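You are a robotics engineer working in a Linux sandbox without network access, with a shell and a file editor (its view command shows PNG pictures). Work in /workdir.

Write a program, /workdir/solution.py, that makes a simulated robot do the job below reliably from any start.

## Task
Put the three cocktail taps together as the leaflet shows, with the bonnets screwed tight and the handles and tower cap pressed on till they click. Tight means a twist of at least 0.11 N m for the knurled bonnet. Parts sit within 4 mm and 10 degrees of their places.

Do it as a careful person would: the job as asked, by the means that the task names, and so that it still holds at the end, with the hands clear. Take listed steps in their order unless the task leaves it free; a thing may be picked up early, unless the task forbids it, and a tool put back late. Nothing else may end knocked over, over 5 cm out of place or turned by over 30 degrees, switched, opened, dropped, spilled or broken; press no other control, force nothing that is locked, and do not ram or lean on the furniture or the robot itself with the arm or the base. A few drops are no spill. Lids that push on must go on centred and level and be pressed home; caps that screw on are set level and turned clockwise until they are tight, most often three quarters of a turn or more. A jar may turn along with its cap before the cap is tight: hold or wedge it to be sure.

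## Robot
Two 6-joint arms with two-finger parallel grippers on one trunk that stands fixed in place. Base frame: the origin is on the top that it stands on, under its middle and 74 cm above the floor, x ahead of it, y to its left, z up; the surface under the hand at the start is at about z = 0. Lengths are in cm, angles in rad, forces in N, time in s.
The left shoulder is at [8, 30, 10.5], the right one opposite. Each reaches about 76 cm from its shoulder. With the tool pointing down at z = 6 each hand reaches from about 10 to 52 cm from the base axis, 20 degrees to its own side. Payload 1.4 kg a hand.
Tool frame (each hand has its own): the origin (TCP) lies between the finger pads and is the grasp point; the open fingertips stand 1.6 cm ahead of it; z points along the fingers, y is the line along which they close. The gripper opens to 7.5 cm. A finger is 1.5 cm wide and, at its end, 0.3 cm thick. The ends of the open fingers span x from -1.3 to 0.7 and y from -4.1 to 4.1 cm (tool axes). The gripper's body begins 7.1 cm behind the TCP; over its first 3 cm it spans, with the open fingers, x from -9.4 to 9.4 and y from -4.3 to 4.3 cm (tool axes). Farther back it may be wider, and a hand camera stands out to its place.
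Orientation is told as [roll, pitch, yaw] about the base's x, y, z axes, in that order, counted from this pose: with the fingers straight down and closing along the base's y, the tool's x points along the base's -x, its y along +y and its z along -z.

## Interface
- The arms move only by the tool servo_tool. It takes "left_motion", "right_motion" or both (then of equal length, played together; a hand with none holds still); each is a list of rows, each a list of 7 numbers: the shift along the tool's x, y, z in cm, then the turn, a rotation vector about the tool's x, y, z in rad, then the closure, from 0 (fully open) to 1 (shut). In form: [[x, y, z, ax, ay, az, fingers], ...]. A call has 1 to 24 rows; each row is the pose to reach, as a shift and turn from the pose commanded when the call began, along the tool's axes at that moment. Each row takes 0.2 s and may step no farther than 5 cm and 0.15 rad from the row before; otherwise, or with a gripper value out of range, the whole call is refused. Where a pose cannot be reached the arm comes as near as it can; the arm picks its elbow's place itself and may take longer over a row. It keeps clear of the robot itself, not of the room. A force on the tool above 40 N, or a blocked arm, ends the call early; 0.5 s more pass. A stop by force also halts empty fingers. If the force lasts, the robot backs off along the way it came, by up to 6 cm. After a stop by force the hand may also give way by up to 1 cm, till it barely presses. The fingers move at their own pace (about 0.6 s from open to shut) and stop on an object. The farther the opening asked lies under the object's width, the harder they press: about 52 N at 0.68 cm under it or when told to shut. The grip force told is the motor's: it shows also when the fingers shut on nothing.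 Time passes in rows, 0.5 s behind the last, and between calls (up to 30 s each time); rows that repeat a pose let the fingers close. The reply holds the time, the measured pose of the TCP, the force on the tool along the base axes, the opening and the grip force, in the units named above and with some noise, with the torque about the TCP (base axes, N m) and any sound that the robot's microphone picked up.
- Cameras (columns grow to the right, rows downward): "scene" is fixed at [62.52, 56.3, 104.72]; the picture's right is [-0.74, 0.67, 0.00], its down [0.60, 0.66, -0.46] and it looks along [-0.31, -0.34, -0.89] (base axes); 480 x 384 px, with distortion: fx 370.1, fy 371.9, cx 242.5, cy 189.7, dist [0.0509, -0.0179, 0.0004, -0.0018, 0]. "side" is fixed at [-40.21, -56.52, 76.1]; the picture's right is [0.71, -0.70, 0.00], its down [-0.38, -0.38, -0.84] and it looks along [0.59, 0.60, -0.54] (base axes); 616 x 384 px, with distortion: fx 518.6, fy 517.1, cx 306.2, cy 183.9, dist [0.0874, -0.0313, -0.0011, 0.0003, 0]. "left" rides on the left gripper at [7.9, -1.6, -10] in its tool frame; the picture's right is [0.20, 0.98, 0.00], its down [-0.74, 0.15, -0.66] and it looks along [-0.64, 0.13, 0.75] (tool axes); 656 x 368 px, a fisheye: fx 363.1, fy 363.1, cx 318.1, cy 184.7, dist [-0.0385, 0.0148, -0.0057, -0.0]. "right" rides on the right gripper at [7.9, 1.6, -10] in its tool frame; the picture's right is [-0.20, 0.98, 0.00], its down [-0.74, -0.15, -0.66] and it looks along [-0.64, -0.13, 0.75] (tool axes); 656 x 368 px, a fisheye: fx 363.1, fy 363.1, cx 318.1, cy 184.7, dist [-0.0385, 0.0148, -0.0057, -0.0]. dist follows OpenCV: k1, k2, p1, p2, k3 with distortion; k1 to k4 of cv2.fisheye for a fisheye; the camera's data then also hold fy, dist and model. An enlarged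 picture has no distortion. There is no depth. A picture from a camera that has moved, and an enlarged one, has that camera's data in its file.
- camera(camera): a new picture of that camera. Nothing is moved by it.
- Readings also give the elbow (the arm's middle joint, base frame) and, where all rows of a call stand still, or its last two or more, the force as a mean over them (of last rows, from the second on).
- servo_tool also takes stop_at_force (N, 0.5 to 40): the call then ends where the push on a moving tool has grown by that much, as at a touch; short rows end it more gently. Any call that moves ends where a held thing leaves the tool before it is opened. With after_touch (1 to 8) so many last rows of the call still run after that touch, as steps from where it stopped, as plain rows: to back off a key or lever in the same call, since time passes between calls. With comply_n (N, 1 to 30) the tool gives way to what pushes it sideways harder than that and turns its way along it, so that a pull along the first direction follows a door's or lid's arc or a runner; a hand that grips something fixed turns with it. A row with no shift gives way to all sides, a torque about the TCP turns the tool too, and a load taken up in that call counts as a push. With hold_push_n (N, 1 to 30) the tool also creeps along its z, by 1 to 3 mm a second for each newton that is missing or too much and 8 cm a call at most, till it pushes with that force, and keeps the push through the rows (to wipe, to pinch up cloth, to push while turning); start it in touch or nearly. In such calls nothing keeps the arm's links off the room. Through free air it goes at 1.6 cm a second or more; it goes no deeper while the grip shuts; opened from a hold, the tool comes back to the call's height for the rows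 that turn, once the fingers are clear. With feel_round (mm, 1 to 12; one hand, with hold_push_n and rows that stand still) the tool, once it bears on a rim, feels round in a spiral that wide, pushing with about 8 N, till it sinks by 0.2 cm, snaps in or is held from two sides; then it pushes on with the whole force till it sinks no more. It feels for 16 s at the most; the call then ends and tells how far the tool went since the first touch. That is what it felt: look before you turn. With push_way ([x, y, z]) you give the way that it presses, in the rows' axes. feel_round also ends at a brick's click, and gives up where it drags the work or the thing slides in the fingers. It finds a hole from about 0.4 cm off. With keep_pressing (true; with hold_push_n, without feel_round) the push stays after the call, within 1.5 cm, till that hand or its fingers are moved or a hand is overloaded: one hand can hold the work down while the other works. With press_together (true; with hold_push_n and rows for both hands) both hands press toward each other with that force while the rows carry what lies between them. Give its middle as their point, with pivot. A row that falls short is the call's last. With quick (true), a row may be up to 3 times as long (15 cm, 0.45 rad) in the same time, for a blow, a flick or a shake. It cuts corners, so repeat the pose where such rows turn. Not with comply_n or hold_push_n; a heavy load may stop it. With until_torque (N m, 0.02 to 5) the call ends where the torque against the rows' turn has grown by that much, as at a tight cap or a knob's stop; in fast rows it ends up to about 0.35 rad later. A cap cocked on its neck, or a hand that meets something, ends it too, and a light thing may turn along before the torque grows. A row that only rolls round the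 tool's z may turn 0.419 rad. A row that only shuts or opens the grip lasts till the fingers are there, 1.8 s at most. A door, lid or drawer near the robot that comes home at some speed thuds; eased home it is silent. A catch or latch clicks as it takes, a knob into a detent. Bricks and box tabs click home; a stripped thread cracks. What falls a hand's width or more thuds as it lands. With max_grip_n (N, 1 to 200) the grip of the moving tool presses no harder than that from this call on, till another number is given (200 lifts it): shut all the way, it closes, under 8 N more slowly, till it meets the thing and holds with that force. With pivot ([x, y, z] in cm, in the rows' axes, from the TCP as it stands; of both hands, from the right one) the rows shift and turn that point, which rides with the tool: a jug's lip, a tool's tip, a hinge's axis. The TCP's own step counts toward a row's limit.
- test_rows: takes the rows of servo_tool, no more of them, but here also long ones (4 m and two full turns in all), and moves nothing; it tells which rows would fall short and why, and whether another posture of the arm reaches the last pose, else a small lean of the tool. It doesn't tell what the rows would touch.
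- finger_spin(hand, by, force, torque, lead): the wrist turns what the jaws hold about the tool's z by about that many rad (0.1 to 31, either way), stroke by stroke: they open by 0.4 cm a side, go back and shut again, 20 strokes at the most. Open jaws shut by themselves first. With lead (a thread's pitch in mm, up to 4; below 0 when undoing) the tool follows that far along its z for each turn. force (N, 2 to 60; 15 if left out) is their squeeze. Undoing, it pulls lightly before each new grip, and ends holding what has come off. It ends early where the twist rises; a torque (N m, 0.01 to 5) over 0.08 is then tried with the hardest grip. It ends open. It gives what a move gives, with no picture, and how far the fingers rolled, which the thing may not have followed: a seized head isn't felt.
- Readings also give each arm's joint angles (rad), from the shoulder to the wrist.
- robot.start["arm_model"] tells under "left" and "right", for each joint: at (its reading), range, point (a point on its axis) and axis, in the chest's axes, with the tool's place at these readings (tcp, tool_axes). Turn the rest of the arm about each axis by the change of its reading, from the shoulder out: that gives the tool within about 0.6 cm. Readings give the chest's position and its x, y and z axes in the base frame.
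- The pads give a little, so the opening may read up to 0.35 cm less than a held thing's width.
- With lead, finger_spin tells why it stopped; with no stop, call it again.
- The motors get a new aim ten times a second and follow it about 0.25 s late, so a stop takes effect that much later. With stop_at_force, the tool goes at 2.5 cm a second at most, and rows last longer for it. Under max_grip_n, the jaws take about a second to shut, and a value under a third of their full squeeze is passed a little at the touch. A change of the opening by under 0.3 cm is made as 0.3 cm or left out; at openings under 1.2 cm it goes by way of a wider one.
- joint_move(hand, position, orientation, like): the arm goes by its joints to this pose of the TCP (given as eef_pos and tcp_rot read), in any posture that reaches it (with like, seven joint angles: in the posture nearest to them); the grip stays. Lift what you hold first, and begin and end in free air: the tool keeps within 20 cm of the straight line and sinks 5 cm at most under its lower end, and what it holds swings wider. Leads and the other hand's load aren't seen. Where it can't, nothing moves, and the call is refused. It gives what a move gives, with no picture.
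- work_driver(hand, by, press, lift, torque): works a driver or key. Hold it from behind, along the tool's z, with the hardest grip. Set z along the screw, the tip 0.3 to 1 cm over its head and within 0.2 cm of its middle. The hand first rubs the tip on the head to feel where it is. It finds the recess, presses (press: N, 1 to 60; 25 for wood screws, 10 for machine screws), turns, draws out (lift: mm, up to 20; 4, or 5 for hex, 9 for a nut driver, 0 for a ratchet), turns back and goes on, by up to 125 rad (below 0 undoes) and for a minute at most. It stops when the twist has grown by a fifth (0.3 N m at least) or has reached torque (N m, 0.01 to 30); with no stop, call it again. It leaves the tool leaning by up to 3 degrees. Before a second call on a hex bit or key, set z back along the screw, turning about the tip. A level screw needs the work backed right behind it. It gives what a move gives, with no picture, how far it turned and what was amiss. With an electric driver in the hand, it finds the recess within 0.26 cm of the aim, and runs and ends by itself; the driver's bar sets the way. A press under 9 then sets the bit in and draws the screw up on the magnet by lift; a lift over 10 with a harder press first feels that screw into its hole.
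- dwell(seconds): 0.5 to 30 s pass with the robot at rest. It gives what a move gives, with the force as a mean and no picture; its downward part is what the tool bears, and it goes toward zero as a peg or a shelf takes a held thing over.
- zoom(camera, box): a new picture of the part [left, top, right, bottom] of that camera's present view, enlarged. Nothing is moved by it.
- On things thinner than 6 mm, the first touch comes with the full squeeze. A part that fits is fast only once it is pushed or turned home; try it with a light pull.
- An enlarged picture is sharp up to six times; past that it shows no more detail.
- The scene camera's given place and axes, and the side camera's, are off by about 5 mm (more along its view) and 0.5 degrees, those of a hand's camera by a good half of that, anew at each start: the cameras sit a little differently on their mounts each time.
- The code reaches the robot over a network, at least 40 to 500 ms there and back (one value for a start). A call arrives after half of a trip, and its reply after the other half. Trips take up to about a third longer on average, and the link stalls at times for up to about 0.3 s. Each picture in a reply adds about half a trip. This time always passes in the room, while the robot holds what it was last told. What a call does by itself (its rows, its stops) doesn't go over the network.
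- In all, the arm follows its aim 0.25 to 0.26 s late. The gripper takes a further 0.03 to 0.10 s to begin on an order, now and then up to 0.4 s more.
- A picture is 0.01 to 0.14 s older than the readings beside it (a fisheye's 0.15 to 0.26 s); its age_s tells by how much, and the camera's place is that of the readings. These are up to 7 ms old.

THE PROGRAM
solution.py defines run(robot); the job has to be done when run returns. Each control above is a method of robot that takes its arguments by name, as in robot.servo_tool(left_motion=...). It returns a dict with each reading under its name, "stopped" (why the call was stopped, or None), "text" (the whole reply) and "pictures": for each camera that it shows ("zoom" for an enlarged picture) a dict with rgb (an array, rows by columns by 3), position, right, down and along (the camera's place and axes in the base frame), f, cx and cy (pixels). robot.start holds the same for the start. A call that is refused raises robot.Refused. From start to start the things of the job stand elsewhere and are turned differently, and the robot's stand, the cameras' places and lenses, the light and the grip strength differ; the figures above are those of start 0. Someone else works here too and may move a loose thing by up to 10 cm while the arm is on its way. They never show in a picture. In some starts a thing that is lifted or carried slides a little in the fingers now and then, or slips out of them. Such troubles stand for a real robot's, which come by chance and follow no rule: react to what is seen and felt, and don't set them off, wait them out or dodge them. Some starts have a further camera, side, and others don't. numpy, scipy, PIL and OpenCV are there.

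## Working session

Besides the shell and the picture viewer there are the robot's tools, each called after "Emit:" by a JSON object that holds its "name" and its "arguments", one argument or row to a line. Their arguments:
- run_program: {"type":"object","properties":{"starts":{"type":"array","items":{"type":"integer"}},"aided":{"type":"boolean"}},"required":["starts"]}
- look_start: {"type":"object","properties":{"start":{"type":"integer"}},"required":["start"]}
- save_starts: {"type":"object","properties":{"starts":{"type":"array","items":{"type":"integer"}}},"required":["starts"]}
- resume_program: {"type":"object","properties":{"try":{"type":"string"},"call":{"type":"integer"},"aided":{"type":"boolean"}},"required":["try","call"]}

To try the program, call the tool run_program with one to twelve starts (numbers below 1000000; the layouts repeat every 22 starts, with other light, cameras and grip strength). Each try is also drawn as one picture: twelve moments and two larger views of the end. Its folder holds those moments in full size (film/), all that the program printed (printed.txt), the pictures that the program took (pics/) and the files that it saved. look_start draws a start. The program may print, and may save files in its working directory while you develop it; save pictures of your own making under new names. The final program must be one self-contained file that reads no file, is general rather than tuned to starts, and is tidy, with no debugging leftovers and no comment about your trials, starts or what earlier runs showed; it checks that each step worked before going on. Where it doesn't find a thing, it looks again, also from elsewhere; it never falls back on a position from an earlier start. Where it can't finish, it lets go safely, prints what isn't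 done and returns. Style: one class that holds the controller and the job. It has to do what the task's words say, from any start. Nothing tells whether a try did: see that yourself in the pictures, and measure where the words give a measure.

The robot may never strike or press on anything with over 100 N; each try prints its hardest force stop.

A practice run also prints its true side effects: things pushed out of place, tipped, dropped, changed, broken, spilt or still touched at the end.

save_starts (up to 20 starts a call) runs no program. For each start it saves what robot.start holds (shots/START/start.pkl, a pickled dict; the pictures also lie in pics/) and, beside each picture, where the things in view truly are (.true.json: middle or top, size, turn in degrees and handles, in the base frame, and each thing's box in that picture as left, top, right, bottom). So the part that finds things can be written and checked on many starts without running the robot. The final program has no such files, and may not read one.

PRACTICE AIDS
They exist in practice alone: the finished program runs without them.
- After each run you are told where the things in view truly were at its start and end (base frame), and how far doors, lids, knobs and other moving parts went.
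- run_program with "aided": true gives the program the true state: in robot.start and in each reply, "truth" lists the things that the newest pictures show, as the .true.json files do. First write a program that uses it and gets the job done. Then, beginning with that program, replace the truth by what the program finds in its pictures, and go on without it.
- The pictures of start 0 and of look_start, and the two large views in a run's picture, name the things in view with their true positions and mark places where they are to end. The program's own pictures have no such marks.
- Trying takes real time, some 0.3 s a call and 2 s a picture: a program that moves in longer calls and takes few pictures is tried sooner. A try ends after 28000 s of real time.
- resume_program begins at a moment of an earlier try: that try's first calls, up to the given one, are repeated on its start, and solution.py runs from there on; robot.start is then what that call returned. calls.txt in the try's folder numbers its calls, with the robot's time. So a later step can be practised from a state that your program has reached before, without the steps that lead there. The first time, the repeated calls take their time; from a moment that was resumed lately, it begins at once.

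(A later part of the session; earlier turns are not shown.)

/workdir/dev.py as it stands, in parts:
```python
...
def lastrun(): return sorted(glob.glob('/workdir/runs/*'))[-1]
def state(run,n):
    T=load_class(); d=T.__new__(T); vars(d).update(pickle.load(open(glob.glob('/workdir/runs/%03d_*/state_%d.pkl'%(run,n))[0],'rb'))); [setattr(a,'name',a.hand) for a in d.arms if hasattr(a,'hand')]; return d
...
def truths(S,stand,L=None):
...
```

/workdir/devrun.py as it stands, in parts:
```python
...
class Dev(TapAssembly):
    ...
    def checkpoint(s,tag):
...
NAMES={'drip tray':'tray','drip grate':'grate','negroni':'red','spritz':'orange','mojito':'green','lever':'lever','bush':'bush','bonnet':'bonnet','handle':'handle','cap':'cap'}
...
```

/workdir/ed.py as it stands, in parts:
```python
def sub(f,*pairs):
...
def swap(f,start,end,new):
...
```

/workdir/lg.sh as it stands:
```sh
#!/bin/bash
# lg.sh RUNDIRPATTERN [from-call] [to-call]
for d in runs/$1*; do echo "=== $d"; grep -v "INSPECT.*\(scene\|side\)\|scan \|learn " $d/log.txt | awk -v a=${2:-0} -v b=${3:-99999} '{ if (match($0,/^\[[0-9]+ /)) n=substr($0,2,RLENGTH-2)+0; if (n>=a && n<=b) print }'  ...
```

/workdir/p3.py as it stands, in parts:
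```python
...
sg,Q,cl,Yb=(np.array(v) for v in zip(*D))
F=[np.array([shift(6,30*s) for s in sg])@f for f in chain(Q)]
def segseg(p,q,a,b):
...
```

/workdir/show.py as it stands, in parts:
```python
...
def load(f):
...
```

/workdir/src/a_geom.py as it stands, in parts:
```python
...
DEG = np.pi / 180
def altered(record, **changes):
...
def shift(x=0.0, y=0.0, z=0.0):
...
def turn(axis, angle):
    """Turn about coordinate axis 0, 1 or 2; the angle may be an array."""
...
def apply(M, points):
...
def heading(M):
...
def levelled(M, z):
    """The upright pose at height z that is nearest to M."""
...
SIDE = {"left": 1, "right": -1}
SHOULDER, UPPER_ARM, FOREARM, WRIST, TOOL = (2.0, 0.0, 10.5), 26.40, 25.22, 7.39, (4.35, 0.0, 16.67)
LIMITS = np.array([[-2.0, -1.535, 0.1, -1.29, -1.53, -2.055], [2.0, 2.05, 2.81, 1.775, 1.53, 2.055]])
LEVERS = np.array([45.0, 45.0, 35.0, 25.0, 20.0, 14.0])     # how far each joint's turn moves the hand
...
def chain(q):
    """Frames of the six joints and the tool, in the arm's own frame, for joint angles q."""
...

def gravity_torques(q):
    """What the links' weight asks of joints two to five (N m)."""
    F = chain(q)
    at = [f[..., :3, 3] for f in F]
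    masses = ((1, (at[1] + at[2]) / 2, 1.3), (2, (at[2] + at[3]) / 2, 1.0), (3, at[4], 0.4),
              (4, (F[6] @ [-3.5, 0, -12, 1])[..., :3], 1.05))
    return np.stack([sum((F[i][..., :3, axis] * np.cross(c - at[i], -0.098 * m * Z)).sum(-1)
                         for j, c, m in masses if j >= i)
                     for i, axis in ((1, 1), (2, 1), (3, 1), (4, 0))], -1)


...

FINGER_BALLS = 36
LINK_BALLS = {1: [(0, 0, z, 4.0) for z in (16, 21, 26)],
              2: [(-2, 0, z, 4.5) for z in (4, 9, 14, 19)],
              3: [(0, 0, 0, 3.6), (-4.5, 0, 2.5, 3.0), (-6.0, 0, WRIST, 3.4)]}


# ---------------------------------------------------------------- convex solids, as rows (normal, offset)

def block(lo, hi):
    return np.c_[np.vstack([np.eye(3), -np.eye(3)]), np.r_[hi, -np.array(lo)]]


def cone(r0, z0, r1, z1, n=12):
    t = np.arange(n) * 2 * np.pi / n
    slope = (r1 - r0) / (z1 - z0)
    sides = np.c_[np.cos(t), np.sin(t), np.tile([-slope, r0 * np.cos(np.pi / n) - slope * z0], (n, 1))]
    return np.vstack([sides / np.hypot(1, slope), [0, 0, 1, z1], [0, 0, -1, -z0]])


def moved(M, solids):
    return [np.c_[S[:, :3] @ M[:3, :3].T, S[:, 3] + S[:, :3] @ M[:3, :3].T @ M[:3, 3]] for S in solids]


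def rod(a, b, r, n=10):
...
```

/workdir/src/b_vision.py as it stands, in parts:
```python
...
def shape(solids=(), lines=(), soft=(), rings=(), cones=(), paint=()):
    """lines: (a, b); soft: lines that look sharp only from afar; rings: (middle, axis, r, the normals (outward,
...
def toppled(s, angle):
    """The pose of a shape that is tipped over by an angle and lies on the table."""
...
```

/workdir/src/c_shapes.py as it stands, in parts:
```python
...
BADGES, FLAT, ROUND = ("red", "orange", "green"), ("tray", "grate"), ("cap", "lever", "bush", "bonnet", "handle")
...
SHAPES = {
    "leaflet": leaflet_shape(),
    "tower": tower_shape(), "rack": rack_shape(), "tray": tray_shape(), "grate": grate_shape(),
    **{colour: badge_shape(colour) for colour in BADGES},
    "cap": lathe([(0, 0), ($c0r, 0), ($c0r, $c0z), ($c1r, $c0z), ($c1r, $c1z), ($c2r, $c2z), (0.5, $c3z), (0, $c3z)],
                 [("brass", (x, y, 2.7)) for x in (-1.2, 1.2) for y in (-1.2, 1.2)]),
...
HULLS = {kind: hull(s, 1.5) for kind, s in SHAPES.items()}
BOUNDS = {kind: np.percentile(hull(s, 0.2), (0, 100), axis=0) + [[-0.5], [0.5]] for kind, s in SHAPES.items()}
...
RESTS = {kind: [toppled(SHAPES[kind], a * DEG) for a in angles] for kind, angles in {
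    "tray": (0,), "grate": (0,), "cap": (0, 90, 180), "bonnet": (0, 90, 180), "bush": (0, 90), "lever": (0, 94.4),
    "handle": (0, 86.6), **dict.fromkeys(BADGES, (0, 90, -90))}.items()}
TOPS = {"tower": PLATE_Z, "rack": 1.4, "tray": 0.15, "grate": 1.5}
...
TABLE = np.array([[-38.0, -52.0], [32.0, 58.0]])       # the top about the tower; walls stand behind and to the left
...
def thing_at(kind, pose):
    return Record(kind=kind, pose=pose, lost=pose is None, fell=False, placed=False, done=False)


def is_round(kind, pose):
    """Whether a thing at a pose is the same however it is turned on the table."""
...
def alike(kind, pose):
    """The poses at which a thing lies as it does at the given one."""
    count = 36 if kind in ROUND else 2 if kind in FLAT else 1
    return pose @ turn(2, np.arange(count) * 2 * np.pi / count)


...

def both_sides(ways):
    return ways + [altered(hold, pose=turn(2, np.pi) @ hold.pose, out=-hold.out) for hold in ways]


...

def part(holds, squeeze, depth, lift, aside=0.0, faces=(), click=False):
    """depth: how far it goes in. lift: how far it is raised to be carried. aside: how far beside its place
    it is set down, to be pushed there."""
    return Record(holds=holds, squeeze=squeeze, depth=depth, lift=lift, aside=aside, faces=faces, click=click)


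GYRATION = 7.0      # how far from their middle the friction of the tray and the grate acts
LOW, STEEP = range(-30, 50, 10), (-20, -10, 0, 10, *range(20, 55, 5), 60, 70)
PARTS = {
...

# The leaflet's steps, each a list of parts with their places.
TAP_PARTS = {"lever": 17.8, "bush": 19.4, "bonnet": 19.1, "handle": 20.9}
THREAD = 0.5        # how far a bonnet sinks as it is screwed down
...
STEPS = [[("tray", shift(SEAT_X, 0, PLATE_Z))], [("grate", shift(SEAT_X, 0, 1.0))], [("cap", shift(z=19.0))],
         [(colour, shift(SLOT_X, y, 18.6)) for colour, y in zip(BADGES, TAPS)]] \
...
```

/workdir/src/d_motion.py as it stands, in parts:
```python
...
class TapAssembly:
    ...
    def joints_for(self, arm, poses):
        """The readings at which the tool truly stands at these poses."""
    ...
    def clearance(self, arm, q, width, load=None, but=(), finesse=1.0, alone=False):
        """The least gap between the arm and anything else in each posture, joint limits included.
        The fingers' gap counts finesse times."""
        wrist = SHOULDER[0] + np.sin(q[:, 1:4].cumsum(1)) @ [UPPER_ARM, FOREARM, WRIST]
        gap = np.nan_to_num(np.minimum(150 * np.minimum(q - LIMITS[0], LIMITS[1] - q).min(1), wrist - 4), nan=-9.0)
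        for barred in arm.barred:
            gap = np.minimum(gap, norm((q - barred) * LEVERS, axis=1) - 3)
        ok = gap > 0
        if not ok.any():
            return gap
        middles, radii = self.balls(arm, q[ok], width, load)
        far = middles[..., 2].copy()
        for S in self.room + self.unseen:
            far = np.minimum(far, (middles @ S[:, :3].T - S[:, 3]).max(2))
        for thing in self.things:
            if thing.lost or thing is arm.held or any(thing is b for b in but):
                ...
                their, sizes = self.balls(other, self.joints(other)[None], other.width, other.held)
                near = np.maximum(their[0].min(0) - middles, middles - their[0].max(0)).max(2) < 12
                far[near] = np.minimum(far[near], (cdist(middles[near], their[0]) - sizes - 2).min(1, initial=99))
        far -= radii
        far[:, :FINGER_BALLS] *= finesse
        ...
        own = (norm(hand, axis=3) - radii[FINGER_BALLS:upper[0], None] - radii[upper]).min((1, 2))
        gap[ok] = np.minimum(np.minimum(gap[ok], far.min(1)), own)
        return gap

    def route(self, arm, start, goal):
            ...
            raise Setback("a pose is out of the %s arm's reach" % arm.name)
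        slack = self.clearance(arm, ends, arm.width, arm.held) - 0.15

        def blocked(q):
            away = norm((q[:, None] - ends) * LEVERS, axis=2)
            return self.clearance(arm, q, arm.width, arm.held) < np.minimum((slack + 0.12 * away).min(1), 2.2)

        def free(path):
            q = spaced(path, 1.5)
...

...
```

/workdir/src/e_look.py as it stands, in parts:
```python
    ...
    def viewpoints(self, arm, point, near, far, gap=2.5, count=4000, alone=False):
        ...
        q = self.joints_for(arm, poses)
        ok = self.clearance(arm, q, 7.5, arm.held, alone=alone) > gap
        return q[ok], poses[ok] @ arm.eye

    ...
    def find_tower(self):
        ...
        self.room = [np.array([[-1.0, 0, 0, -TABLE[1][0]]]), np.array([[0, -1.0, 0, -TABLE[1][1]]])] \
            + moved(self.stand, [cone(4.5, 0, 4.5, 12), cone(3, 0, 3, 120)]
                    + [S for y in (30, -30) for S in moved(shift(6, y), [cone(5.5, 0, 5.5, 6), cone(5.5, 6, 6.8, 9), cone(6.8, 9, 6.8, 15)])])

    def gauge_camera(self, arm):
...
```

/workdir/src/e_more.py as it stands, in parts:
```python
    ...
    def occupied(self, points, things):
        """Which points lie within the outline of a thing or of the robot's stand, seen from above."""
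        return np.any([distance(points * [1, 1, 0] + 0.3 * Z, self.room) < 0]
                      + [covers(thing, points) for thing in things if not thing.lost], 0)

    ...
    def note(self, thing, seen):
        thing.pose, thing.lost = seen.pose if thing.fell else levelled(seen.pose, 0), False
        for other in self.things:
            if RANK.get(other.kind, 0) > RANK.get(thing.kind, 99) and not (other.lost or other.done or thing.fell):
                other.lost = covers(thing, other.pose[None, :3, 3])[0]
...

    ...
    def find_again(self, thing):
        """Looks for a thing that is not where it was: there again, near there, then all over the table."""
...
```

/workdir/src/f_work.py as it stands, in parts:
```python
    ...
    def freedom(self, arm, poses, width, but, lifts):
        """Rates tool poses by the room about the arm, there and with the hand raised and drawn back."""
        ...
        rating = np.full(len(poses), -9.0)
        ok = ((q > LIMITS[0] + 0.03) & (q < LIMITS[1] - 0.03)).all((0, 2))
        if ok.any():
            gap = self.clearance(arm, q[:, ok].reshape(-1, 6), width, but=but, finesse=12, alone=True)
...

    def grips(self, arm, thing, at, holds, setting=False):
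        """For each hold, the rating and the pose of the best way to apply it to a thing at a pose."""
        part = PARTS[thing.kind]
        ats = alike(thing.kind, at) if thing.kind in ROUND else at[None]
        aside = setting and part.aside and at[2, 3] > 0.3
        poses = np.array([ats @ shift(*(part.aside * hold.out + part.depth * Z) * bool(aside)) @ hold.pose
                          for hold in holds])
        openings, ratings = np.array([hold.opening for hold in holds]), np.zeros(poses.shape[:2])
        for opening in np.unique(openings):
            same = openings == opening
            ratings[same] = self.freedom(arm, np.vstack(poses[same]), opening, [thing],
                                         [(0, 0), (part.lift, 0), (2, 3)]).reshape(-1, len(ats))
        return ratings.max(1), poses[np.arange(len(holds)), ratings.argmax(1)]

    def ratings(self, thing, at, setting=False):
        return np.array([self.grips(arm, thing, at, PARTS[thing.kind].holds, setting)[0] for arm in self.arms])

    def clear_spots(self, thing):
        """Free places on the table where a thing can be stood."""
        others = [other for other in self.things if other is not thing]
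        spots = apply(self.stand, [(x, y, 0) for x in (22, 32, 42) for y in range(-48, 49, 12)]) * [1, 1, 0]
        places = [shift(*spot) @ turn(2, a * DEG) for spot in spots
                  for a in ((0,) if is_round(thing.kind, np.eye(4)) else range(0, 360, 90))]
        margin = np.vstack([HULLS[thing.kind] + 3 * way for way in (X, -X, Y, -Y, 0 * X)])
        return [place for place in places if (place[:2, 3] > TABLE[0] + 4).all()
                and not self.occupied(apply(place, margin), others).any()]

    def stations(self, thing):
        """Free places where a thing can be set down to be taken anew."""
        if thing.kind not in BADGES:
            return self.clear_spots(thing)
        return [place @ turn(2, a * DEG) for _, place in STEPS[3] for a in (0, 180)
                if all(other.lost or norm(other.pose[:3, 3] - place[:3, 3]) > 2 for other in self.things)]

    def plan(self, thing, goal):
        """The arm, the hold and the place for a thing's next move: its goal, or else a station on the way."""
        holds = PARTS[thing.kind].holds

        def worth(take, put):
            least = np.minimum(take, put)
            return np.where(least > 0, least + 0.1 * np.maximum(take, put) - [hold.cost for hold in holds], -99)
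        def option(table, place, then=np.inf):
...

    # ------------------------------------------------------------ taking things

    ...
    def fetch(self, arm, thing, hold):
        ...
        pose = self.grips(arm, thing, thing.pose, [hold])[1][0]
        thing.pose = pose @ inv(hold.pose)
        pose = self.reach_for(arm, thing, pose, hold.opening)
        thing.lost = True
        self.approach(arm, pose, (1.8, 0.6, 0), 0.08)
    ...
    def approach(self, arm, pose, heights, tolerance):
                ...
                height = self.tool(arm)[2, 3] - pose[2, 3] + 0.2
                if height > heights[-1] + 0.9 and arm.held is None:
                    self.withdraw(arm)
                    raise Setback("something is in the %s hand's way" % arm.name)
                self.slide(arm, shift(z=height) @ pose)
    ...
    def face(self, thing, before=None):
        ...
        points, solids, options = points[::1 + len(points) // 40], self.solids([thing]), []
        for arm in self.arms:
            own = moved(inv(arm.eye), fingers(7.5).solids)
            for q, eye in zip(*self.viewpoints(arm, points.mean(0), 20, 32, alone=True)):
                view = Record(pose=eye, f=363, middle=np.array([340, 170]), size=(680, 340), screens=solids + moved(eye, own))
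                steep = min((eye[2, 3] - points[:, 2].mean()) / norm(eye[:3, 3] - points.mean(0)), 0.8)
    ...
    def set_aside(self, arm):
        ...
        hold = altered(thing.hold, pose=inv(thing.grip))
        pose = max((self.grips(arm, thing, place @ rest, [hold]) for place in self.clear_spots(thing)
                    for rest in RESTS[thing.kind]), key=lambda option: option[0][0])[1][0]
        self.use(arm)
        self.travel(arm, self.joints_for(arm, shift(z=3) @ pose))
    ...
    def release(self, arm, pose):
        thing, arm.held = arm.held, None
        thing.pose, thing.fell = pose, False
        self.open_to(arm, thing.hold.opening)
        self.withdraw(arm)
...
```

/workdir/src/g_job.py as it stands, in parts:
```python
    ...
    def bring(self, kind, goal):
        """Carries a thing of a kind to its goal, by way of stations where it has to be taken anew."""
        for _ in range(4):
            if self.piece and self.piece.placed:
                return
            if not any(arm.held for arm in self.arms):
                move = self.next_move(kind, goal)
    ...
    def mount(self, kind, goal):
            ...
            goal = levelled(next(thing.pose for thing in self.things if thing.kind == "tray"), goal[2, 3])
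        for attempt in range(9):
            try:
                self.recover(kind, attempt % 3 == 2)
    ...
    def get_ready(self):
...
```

```bash
cd /workdir; python3 - <<'EOF'
from dev import *
for S in (0,22,3,25,9,31):
    th=truths(S,np.eye(4)); print(S,' '.join('%s(%.1f,%.1f)'%(t.kind[:4],*t.pose[:2,3]) for t in th if t.kind in('tray','grate','cap','bush','bonnet','rack')))
for r in ('030_start1','030_start2','031_start4','031_start2'):
    L=pickle.load(open(f'runs/{r}/log.pkl','rb'))['log']
    for i,e in enumerate(L):
        if 'left the tool' in str(e[3].get('stopped')):
            for f in L[i-3:i+1]:
                if 't' in f[3]:
                    h=[k for k in f[2] if 'motion' in k][0][:-7]; print(r,f[0],f[3]['t'],len(f[2][h+'_motion']),f[3][h+'_eef_pos'],f[3][h+'_width'],str(f[3]['stopped'])[:40])
            break
EOF
W=150 ./lg.sh 031_start2 225 240; grep -n "fetch red" -A8 runs/031_start2/log.txt | cut -c1-170 | head -30; python3 show.py r032_start5 c2 w600 x 7
```

```text
0 tray(20.8,38.8) grat(36.8,38.4) bush(10.6,6.1) bush(11.7,-4.3) bush(13.5,-18.1) cap(47.0,30.5) bonn(30.3,-15.0) bonn(15.4,-22.5) rack(45.1,-16.4)
22 tray(20.8,38.8) grat(36.8,38.4) bush(10.6,6.1) bush(11.7,-4.3) bush(13.5,-18.1) cap(47.0,30.5) bonn(30.3,-15.0) bonn(15.4,-22.5) rack(45.1,-16.4)
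3 tray(24.0,41.8) grat(40.0,42.8) bush(15.0,5.7) bush(21.3,-16.3) bush(24.8,-28.6) cap(48.0,25.4) bonn(34.0,-9.0) bonn(14.7,-14.8) rack(36.8,-23.3)
25 tray(24.0,41.8) grat(40.0,42.8) bush(15.0,5.7) bush(21.3,-16.3) bush(24.8,-28.6) cap(48.0,25.4) bonn(34.0,-9.0) bonn(14.7,-14.8) rack(36.8,-23.3)
9 tray(79.0,12.0) grat(78.4,-2.8) bush(45.8,19.6) bush(19.5,6.8) bush(26.5,-1.7) cap(70.6,-17.1) bonn(21.7,-1.9) bonn(23.0,15.6) rack(24.2,-18.6)
31 tray(79.0,12.0) grat(78.4,-2.8) bush(45.8,19.6) bush(19.5,6.8) bush(26.5,-1.7) cap(70.6,-17.1) bonn(21.7,-1.9) bonn(23.0,15.6) rack(24.2,-18.6)
030_start1 65 95.6 3 [29.33, 41.89, 2.09] 2.53 None
030_start1 66 97.0 3 [29.37, 41.8, 2.05] 0.27 None
030_start1 67 99.0 7 [29.58, 42.0, 4.83] 0.27 None
030_start1 68 110.4 24 [44.43, 39.49, 12.73] 0.0 stopped in row 7 (left hand): the held t
030_start2 171 344.7 4 [47.47, 13.73, 2.6] 7.48 None
030_start2 172 346.7 3 [47.51, 13.68, 2.62] 5.25 None
030_start2 173 349.0 8 [47.24, 13.69, 5.39] 5.25 None
030_start2 174 350.9 15 [49.27, 5.73, 14.04] 0.0 stopped in row 5 (left hand): the held t
031_start4 87 174.2 4 [27.4, 42.84, 2.5] 2.53 None
031_start4 88 175.8 3 [27.36, 42.94, 2.47] 0.26 None
031_start4 89 178.1 8 [27.49, 43.0, 5.29] 0.26 None
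031_start4 90 192.9 24 [34.67, -2.13, 25.91] 0.0 stopped in row 23 (left hand): the held 
=== runs/031_start2
[225 460s] > {} ['stops so far: 1, the hardest at 40 N']
[225 460s] pressed true [39.3, -9.5, 20.5] [19.0, 21.9] -98.0 0
[225 460s] checkpoint done cap 437
[225 460s] STEP red [-4.79 7.8 18.6 ]
[225 460s] fetch red right tilt 40.0 w 5.0 [0. 0. 0.]
[226 462s] > {} ['stops so far: 1, the hardest at 40 N']
[227 466s] > {} ['stops so far: 1, the hardest at 40 N']
[228 466s] INSPECT red right sure match 0.83 paint 1.0 share 0.83 n 200 at [5.5 -27.44 1.37] -0.36 tilt 0.35
[229 469s] > {} ['stops so far: 1, the hardest at 40 N']
[230 471s] > {} ['stops so far: 1, the hardest at 40 N']
[231 472s] > {} ['stops so far: 1, the hardest at 40 N']
[232 474s] > {} ['stops so far: 1, the hardest at 40 N']
[233 475s] > {} ['stops so far: 1, the hardest at 40 N']
[234 476s] > {} ['stops so far: 1, the hardest at 40 N']
[234 476s] approach off mm [1.2 -0.5 0.4] deg [-0.2 -0.3 -0.2] F [-2.7, 0.3, -1.7] T [-0.06, -0.01, 0.02] w 6.26 0.1
[235 478s] > {'max_grip_n': 40} ['stops so far: 1, the hardest at 40 N']
[236 481s] > {} ['stops so far: 1, the hardest at 40 N']
[236 481s] lifted off mm [0. 0. 0.] deg [-0. -0. -0.] F [-0.3, -0.2, -2.6] T [-0.02, -0.03, -0.01] w 4.89 34.5
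[236 481s] SETBACK the red lies in the hand so that it cannot be put down true [44.7, -36.9, 8.1] [4.8, 11.3] -90.0 0
[236 481s] checkpoint setback 453
[236 481s] SETBACK the red lies in the hand so that it cannot be put down true [44.7, -36.9, 8.1] [4.8, 11.3] -90.0 0
[236 481s] checkpoint setback 453
[236 481s] detour right 62 91 40 2.2
[237 489s] > {} ['stops so far: 1, the hardest at 40 N']
[238 490s] > {} ['stops so far: 1, the hardest at 40 N']
[239 494s] > {'stop_at_force': 10} ['stops so far: 1, the hardest at 40 N']
[239 494s] low off mm [0.3 -0.5 1.7] deg [0.1 -0.3 0. ] F [0.3, -1.1, 2.1] T [-0.08, 0.09, -0.03] w 4.89 34.2
[239 494s] true [22.5, 12.4, 3.3] [0.0, 6.5] 0.0 0
[239 494s] release off mm [0.3 -0.5 -1.3] deg [0.1 -0.3 0. ] F [0.3, -1.1, 2.1] T [-0.08, 0.09, -0.03] w 4.89 34.2
[239 494s] true [22.5, 12.4, 3.3] [0.0, 6.5] 0.0 0
[240 495s] > {} ['stops so far: 1, the hardest at 40 N']
286:[225 460s] fetch red right tilt 40.0 w 5.0 [0. 0. 0.]
287-[226 462s]    > {} ['stops so far: 1, the hardest at 40 N']
288-[227 466s]    > {} ['stops so far: 1, the hardest at 40 N']
289-[228 466s] INSPECT red right sure match 0.83 paint 1.0 share 0.83 n 200 at [  5.5  -27.44   1.37] -0.36 tilt 0.35
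290-[229 469s]    > {} ['stops so far: 1, the hardest at 40 N']
291-[230 471s]    > {} ['stops so far: 1, the hardest at 40 N']
292-[231 472s]    > {} ['stops so far: 1, the hardest at 40 N']
293-[232 474s]    > {} ['stops so far: 1, the hardest at 40 N']
294-[233 475s]    > {} ['stops so far: 1, the hardest at 40 N']
```

View /workdir/view/a.png

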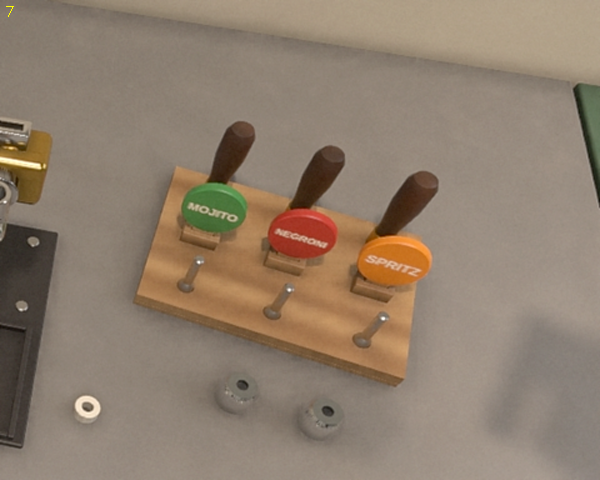

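```bash
cd /workdir; python3 - <<'EOF'
from dev import *
ims=[]
for S in range(20):
    st=pickle.load(open(f'shots/{S}/start.pkl','rb'))
    for cam in('scene','side'):
        if cam not in st['pictures']: continue
        p=st['pictures'][cam]; R=[t for t in truths(S,np.eye(4)) if t.kind=='rack'][0].pose
        d=np.array(p['position'])-R[:3,3]; c=d@R[:3,0]/norm(d)
        if c>.25: print(S,cam,round(c,2))
EOF
python3 show.py r031_start2 c4 w380 x 241-264; python3 - <<'EOF'
import pickle
L=pickle.load(open('/workdir/runs/031_start0/log.pkl','rb')); print([(e[0],e[2]['camera']) for e in L['log'] if e[1]=='zoom' and e[0]<12])
EOF
```

```text
[(3, 'scene'), (4, 'side'), (5, 'scene'), (6, 'scene'), (7, 'scene'), (8, 'scene'), (9, 'scene'), (10, 'scene'), (11, 'scene')]
```

View /workdir/view/a.png

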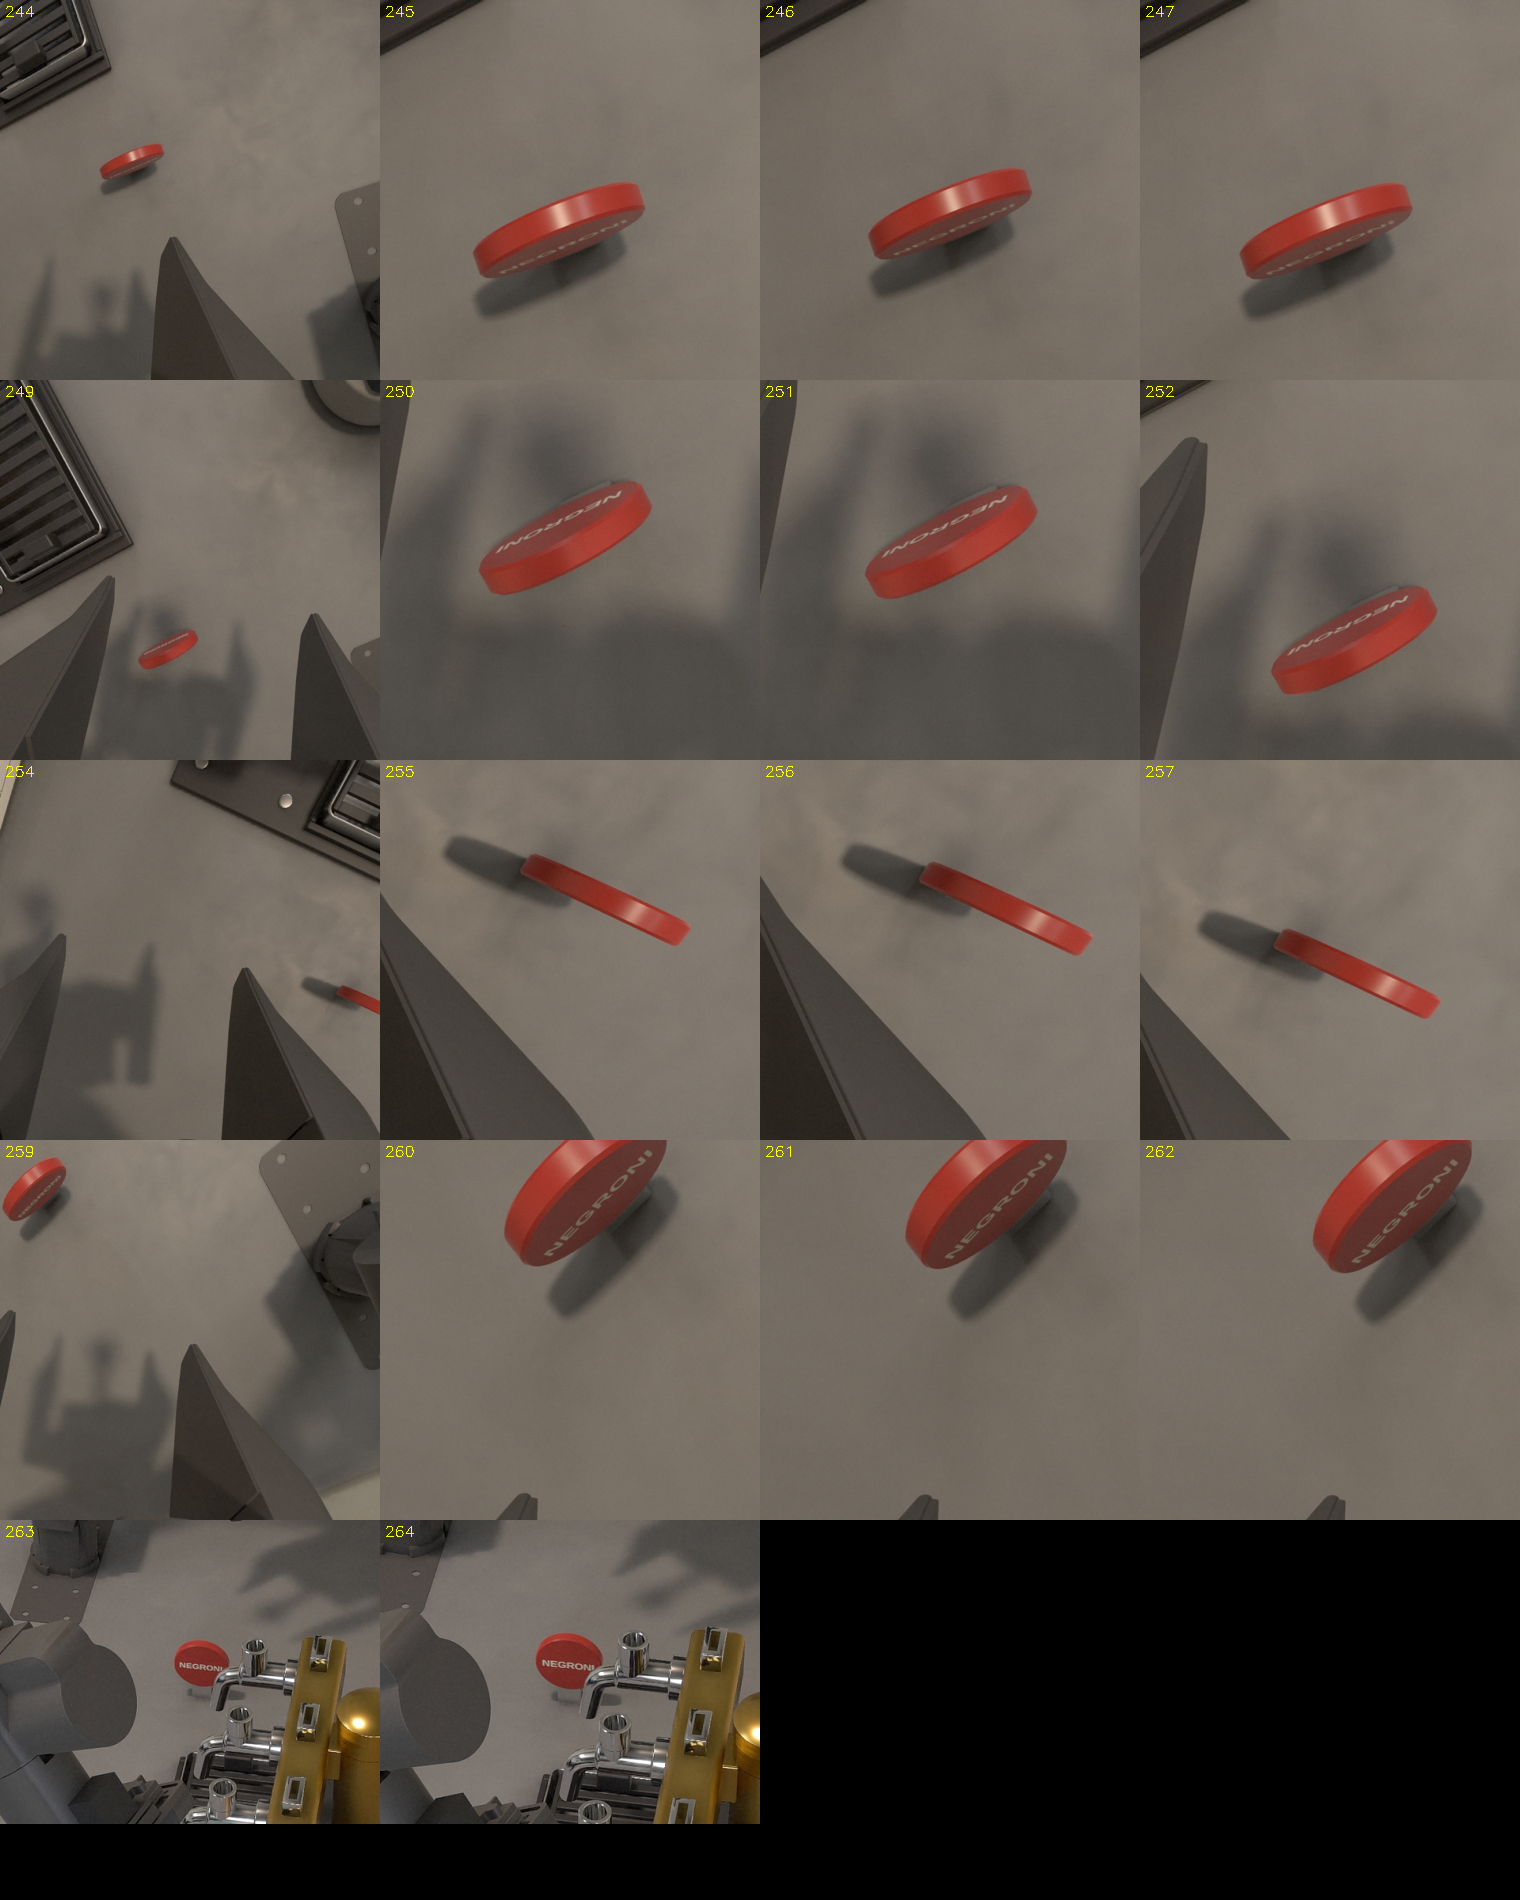

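```bash
cd /workdir; cp -r src old/src_032; cat > e1.py <<'EOF'
from ed import sub, swap
sub('src/a_geom.py',
('''FINGER_BALLS = 36
LINK_BALLS = {1: [(0, 0, z, 4.0) for z in (16, 21, 26)],
              2: [(-2, 0, z, 4.5) for z in (4, 9, 14, 19)],
              3: [(0, 0, 0, 3.6), (-4.5, 0, 2.5, 3.0), (-6.0, 0, WRIST, 3.4)]}
''','''FINGER_BALLS = 36
LINK_BALLS = {1: [(0, 0, z, 4.0) for z in (16, 21, 26)],
              2: [(-2, 0, z, 4.5) for z in (4, 9, 14, 19)],
              3: [(0, 0, 0, 3.6), (-4.5, 0, 2.5, 3.0), (-6.0, 0, WRIST, 3.4)]}
# The robot itself keeps these balls about its hand off these capsules (end, end, radius) about its stand.
GUARD = np.vstack([np.linspace((*a, r), (*b, r), 4) * [1, k, 1, 1] for k in (1, -1) for a, b, r in (
    ((0.1, 3.8, 1.2), (0.2, 6.0, -6.2), 1.05), ((-1.4, 3.4, -1.2), (-7.7, 5.3, -6.6), 1.85))]
    + [(9.0, y, z, 1.2) for y in (-1.9, 1.9) for z in (-8.4, -11.2)])
STAND = [((6.3, 22.3, 3.3), (6.3, 37.4, 3.3), 3.5), ((6, 30, 9), (6, 30, 10.3), 5.9), ((0, 0, 0), (0, 0, 1.3), 5.6),
         ((1.1, 0, 7), (-25, 0, 66), 2.0)]


def leeway(hand, q):
    """How much nearer to its stand the robot lets a hand come from each posture."""
    tool = shift(6, 30 * SIDE[hand]) @ chain(q)[6]
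    middles = GUARD[:, :3] @ np.swapaxes(tool[:, :3, :3], 1, 2) + tool[:, None, :3, 3]
    middles[..., 1] = np.abs(middles[..., 1])
    gaps = []
    for a, b, radius in STAND:
        along, off = np.subtract(b, a), middles - a
        gaps.append(norm(off - np.clip(off @ along / (along @ along), 0, 1)[..., None] * along, axis=2) - radius)
    return (np.min(gaps, 0) - GUARD[:, 3]).min(1)
'''))
sub('src/e_look.py',
('''            + moved(self.stand, [cone(4.5, 0, 4.5, 12), cone(3, 0, 3, 120)]
                    + [S for y in (30, -30) for S in moved(shift(6, y), [cone(5.5, 0, 5.5, 6), cone(5.5, 6, 6.8, 9), cone(6.8, 9, 6.8, 15)])])
''','''            + moved(self.stand, [cone(4.5, 0, 4.5, 10), rod((0, 0, 7), (-25, 0, 66), 3)] + [
                S for y in (30, -30) for S in moved(shift(6, y), [cone(4, 0, 6.5, 16), block((-3.6, -10, 0), (3.6, 10, 0.2))])])
'''),
('''        ok = self.clearance(arm, q, 7.5, arm.held, alone=alone) > gap
''','''        ok = (self.clearance(arm, q, 7.5, arm.held, alone=alone) > gap) & ~near_any(q, arm.barred)
'''))
sub('src/a_geom.py',('''def gravity_torques(q):''','''def near_any(q, postures):
    """Which of the postures q lie close to any of some others."""
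    return (norm((q[..., None, :] - np.reshape(postures, (-1, 6))) * LEVERS, axis=-1) < 3).any(-1)


def gravity_torques(q):'''))
sub('src/e_more.py',('points * [1, 1, 0] + 0.3 * Z','points * [1, 1, 0] + 0.1 * Z'))
sub('src/d_motion.py',
('''        for barred in arm.barred:
            gap = np.minimum(gap, norm((q - barred) * LEVERS, axis=1) - 3)
''',''),
('''        gap[ok] = np.minimum(np.minimum(gap[ok], far.min(1)), own)
''','''        gap[ok] = np.min([gap[ok], far.min(1), own, 2 * leeway(arm.name, q[ok]) - 0.3], 0)
'''),
('''        slack = self.clearance(arm, ends, arm.width, arm.held) - 0.15

        def blocked(q):
            away = norm((q[:, None] - ends) * LEVERS, axis=2)
            return self.clearance(arm, q, arm.width, arm.held) < np.minimum((slack + 0.12 * away).min(1), 2.2)
''','''        slack = self.clearance(arm, ends, arm.width, arm.held) - 0.15
        barred = [q for q in arm.barred if not near_any(q, ends)]

        def blocked(q):
            need = np.minimum((slack + 0.12 * norm((q[:, None] - ends) * LEVERS, axis=2)).min(1), 2.2)
            return (self.clearance(arm, q, arm.width, arm.held) < need) | near_any(q, barred)
'''))
sub('src/f_work.py',
('''        ok = ((q > LIMITS[0] + 0.03) & (q < LIMITS[1] - 0.03)).all((0, 2))
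''','''        ok = ((q > LIMITS[0] + 0.03) & (q < LIMITS[1] - 0.03)).all((0, 2)) & ~near_any(q, arm.barred).any(0)
'''),
('''                if height > heights[-1] + 0.9 and arm.held is None:
''','''                if height > heights[-1] + 0.9 and arm.held is None:
                    arm.barred.append(self.joints_for(arm, shift(z=heights[-1]) @ pose))
'''))
EOF
python3 e1.py; cat > p4.py <<'EOF'
exec(open('p3.py').read().split("F=[np.array")[0].replace('print(','(lambda *a:0)('))
g=np.where(sg>0,leeway('left',Q),leeway('right',Q)); print(np.percentile(g[Yb==1],(0,3,10,25,50,75,90,97,100)),np.percentile(g[Yb==0],(0,3,10,50)))
T=chain(Q)[6]; low=(T[:,2,3]<4); print(np.percentile(g[(Yb==1)&low],(0,3,10,25,50,75,90,97,100)))
EOF
python3 p4.py
```

```text
[-3.461 -1.583 -0.818 -0.291  0.021  0.272  0.502  2.212  7.581] [-3.732 -1.446 -0.268  1.203]
[-2.551 -2.092 -1.569 -0.426 -0.045  0.093  0.276  0.492  0.91 ]
```

```bash
cd /workdir; cat > e1.py <<'EOF'
from ed import sub, swap
sub('src/c_shapes.py',
('''"handle": (0, 86.6), **dict.fromkeys(BADGES, (0, 90, -90))}.items()}''','''"handle": (0, 86.6), **dict.fromkeys(BADGES, (0, 90))}.items()}'''),
('''    count = 36 if kind in ROUND else 2 if kind in FLAT else 1
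    return pose @ turn(2, np.arange(count) * 2 * np.pi / count)
''','''    poses = pose @ turn(2, np.arange(0, 360, 10 if kind in ROUND else 180) * DEG)
    if kind == "bush" and pose[2, 2] < 0.7:
        return np.vstack([poses, poses @ shift(z=1) @ turn(1, np.pi)])
    return poses[:1] if kind in BADGES and pose[2, 2] > 0.7 else poses
'''),
('''def both_sides(ways):''','''def rescue(kind, height, width, yaws=(0, 180), margin=2.2):
    """Ways to pick up a thing that has fallen over, at a height on its axis."""
    return [altered(hold, pose=inv(rest) @ hold.pose) for rest in RESTS[kind][1:] for spot in [apply(rest, height * Z)]
            for hold in holds(spot, width, range(-50, 55, 10), 0, yaws, min(spot[2], 1.2), 0.08, margin)]


def both_sides(ways):'''),
('''def part(holds, squeeze, depth, lift, aside=0.0, faces=(), click=False):''','''def part(holds, squeeze, depth, lift, rescue=(), aside=0.0, faces=(), click=False):'''),
('''    return Record(holds=holds, squeeze=squeeze, depth=depth, lift=lift, aside=aside, faces=faces, click=click)''',
 '''    return Record(holds=holds, squeeze=squeeze, depth=depth, lift=lift, rescue=list(rescue), aside=aside, faces=faces,
                  click=click)'''))
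swap('src/c_shapes.py','LOW, STEEP = ','\n# The leaflet','''LOW, STEEP = range(-30, 50, 10), (-40, -30, -20, -10, 0, 10, *range(20, 55, 5), 60, 70)
PARTS = {
    "tray": part(both_sides(holds((0, 11.87, 0), 0.35, LOW, 10, (0, 180), floor=0.65, cost=0.5, out=Y)
                            + [hold for y in (0, -8, 8) for hold in holds(
                                (4.37, y, 0), 0.35, LOW, 10, (90, -90), floor=0.65, cost=abs(y) / 5, out=X)]),
                 200, 0.63, 3.0, aside=3.7,
                 faces=faces([(4.35, y, 1.15) for y in (0, -3, 3, -9, 9)], X, 0.3) + faces([(0, 11.85, 1.15)], Y, 0.3)),
    "grate": part(both_sides(holds((0, 11, 1.85), 1.05, LOW, 15, (0, 180), floor=1.7, out=Y)), 200, 1.8, 3.0, aside=4.0,
                  faces=faces([(0, 11, 2.1)], Y, 1.04) + faces([(0, 11, 2.1)], X, 2.4)),
    "cap": part(holds(0.9 * Z, 5.4, STEEP, 20), 60, 0.95, 3.0, rescue("cap", 1.5, 5.4), click=True),
    "lever": part(holds(2.4 * Z, 0.8, range(15, 80, 5), 25, bite=0.3), 40, 1.6, 3.6, rescue("lever", 2.9, 0.8)),
    "bush": part(holds(0.38 * Z, 1.9, STEEP, 25), 25, 3.0, 4.4, rescue("bush", 0.65, 1.9)),
    "bonnet": part(holds(0.4 * Z, 2.9, STEEP, 25), 40, 3.3, 4.9, rescue("bonnet", 1.0, 2.9)),
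    "handle": part(holds(5.2 * Z, 2.36, range(25, 75, 5), 35, bite=0.6), 60, 1.5, 4.0, rescue("handle", 5.8, 2.36),
                   click=True),
    **dict.fromkeys(BADGES, part(
        holds(3.6 * Z, 0.62, range(25, 75, 5), 35, (90, -90))
        + [altered(hold, pose=shift(z=-0.9) @ hold.pose)
           for hold in holds(4.0 * Z, 5.0, range(25, 95, 5), 35, (0, 180), 1.4, margin=1.3)],
        40, 1.4, 3.6, rescue("red", 4.0, 5.0, (0, 30, -30, 180, 150, -150), 1.6)))}
''')
swap('src/f_work.py','    def grips(self','    # ------------------------------------------------------------ taking things','''    def grips(self, arm, thing, at, holds, setting=False):
        """For each hold, the rating and the pose of the best way to apply it to a thing at a pose."""
        part = PARTS[thing.kind]
        ats = at[None] if thing.kind in FLAT else alike(thing.kind, at)
        aside = setting and part.aside and at[2, 3] > 0.3
        poses = np.array([ats @ shift(*(part.aside * hold.out + part.depth * Z) * bool(aside)) @ hold.pose
                          for hold in holds])
        openings, ratings = np.array([hold.opening for hold in holds]), np.zeros(poses.shape[:2])
        for opening in np.unique(openings):
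            same = openings == opening
            ratings[same] = self.freedom(arm, np.vstack(poses[same]), opening, [thing],
                                         [(0, 0), (part.lift, 0), (2, 3)]).reshape(-1, len(ats))
        return ratings.max(1), poses[np.arange(len(holds)), ratings.argmax(1)]

    def clear_spots(self, thing, rests):
        """Free places on the table where a thing can be laid in any of these ways."""
        others = [other for other in self.things if other is not thing]
        spots = apply(self.stand, [(x, y, 0) for x in (22, 32, 42) for y in range(-48, 49, 12)]) * [1, 1, 0]
        places = [shift(*spot) @ turn(2, a * DEG) @ rest for spot in spots for rest in rests
                  for a in ((0,) if is_round(thing.kind, rest) else range(0, 360, 90))]
        return [place for place in places if (place[:2, 3] > TABLE[0] + 4).all() and not self.occupied(
            np.vstack([apply(place, HULLS[thing.kind]) + 3 * way for way in (X, -X, Y, -Y, 0 * X)]), others).any()]

    def stations(self, thing):
        """Free places where a thing can be set down to be taken anew."""
        rests = RESTS[thing.kind][:2 if thing.pose[2, 2] < 0.7 else 1]
        if thing.kind in ("cap", "bonnet") and thing.pose[2, 2] < -0.7:
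            rests = [shift(z=0.6) @ toppled(SHAPES[thing.kind], 98 * DEG)]
        if thing.kind not in BADGES:
            return self.clear_spots(thing, rests)
        return self.clear_spots(thing, rests[1:]) + [
            place @ turn(2, a * DEG) for _, place in STEPS[3] for a in (0, 180)
            if all(other.lost or norm(other.pose[:3, 3] - place[:3, 3]) > 2 for other in self.things)]

    def plan(self, thing, goal):
        """The arm, the hold and the place for a thing's next move: its goal, or else a station on the way."""
        holds = PARTS[thing.kind].holds + PARTS[thing.kind].rescue * (thing.pose[2, 2] < 0.7)
        places = [goal, goal @ turn(2, np.pi)] if thing.kind in FLAT or thing.kind in BADGES and thing.tumbled else [goal]
        goals = len(places)

        def rate(at, setting=False):
            return np.array([self.grips(arm, thing, at, holds, setting)[0] for arm in self.arms])

        def worth(take, put):
            least = np.minimum(take, put)
            return np.where(least > 0, least + 0.1 * np.maximum(take, put) - [hold.cost for hold in holds], -99)

        take, tables = rate(thing.pose), np.array([rate(place, True) for place in places])
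        if worth(take, tables).max() < 1.2 and min(take.max(), tables.max()) > 0:
            places += self.stations(thing)
            tables = np.array([*tables, *map(rate, places[goals:])])
        onward = np.where(np.arange(len(places)) < goals, 99.0, -99.0)
        links = np.array([worth(table, tables).max((1, 2)) for table in tables])
        for _ in range(3):
            onward = np.maximum(onward, np.minimum(links, onward).max(1) - 1.2)
        values = np.minimum(worth(take, tables) - 1.2 * (onward < 99)[:, None, None], onward[:, None, None])
        values += 0.01 * worth(take, tables) - np.array(
            [0.4 * abs(heading(inv(thing.pose) @ place)) * (thing.kind in FLAT) for place in places])[:, None, None]
        n, i, j = np.unravel_index(values.argmax(), values.shape)
        return Record(value=values.max(), thing=thing, arm=self.arms[i], hold=holds[j], place=places[n], final=n < goals)

''')
sub('src/f_work.py',
('''        pose = max((self.grips(arm, thing, place @ rest, [hold]) for place in self.clear_spots(thing)
                    for rest in RESTS[thing.kind]), key=lambda option: option[0][0])[1][0]
''','''        pose = max((self.grips(arm, thing, place, [hold]) for place in self.clear_spots(thing, RESTS[thing.kind][:2])),
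                   key=lambda option: option[0][0])[1][0]
'''),
('''        thing.pose, thing.fell = pose, False
''','''        thing.pose = pose
        thing.lost = thing.fell = pose[2, 2] < 0.7
'''))
sub('src/c_shapes.py',('lost=pose is None, fell=False,','lost=pose is None, fell=False, tumbled=False,'))
sub('src/e_more.py',('''        thing.pose, thing.lost = seen.pose if thing.fell else levelled(seen.pose, 0), False
''','''        thing.pose, thing.lost = seen.pose if thing.fell else levelled(seen.pose, 0), False
        thing.tumbled |= thing.fell
'''))
sub('src/g_job.py',('''        for _ in range(4):
            if self.piece and self.piece.placed:
                return
''','''        for _ in range(6):
            if self.piece and self.piece.placed:
                return
            if self.piece and self.piece.lost:
                self.find_again(self.piece)
'''),
('''        for attempt in range(9):
''','''        for arm in self.arms:
            arm.barred = []
        for attempt in range(9):
'''))
EOF
python3 e1.py; cat > x8.py <<'EOF'
def experiment(d):
    d.get_ready(); d.checkpoint('ready')
    T={(t['name'],round(t['centre'][0]),round(t['centre'][1])):t for e in d.px.log for t in e[3].get('truth') or []}
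    for t in d.things:
        if t.kind in('bush','bonnet','cap','tray','grate'):
            if t.lost: print('LOST',t.kind); continue
            p=apply(inv(d.stand)@t.pose,BOUNDS[t.kind].mean(0)); e=min(norm((u['centre']-p)[:2]) for u in T.values() if NAMES[next(k for k in NAMES if k in u['name'])]==t.kind)
            if e>1: print(t.kind,p[:2].round(1),round(e,1))
EOF
python3 build.py devrun.py x8.py; sed -i 's/^def state(run,n):/def state(run,n):/' dev.py
```

```text
1988 lines
```

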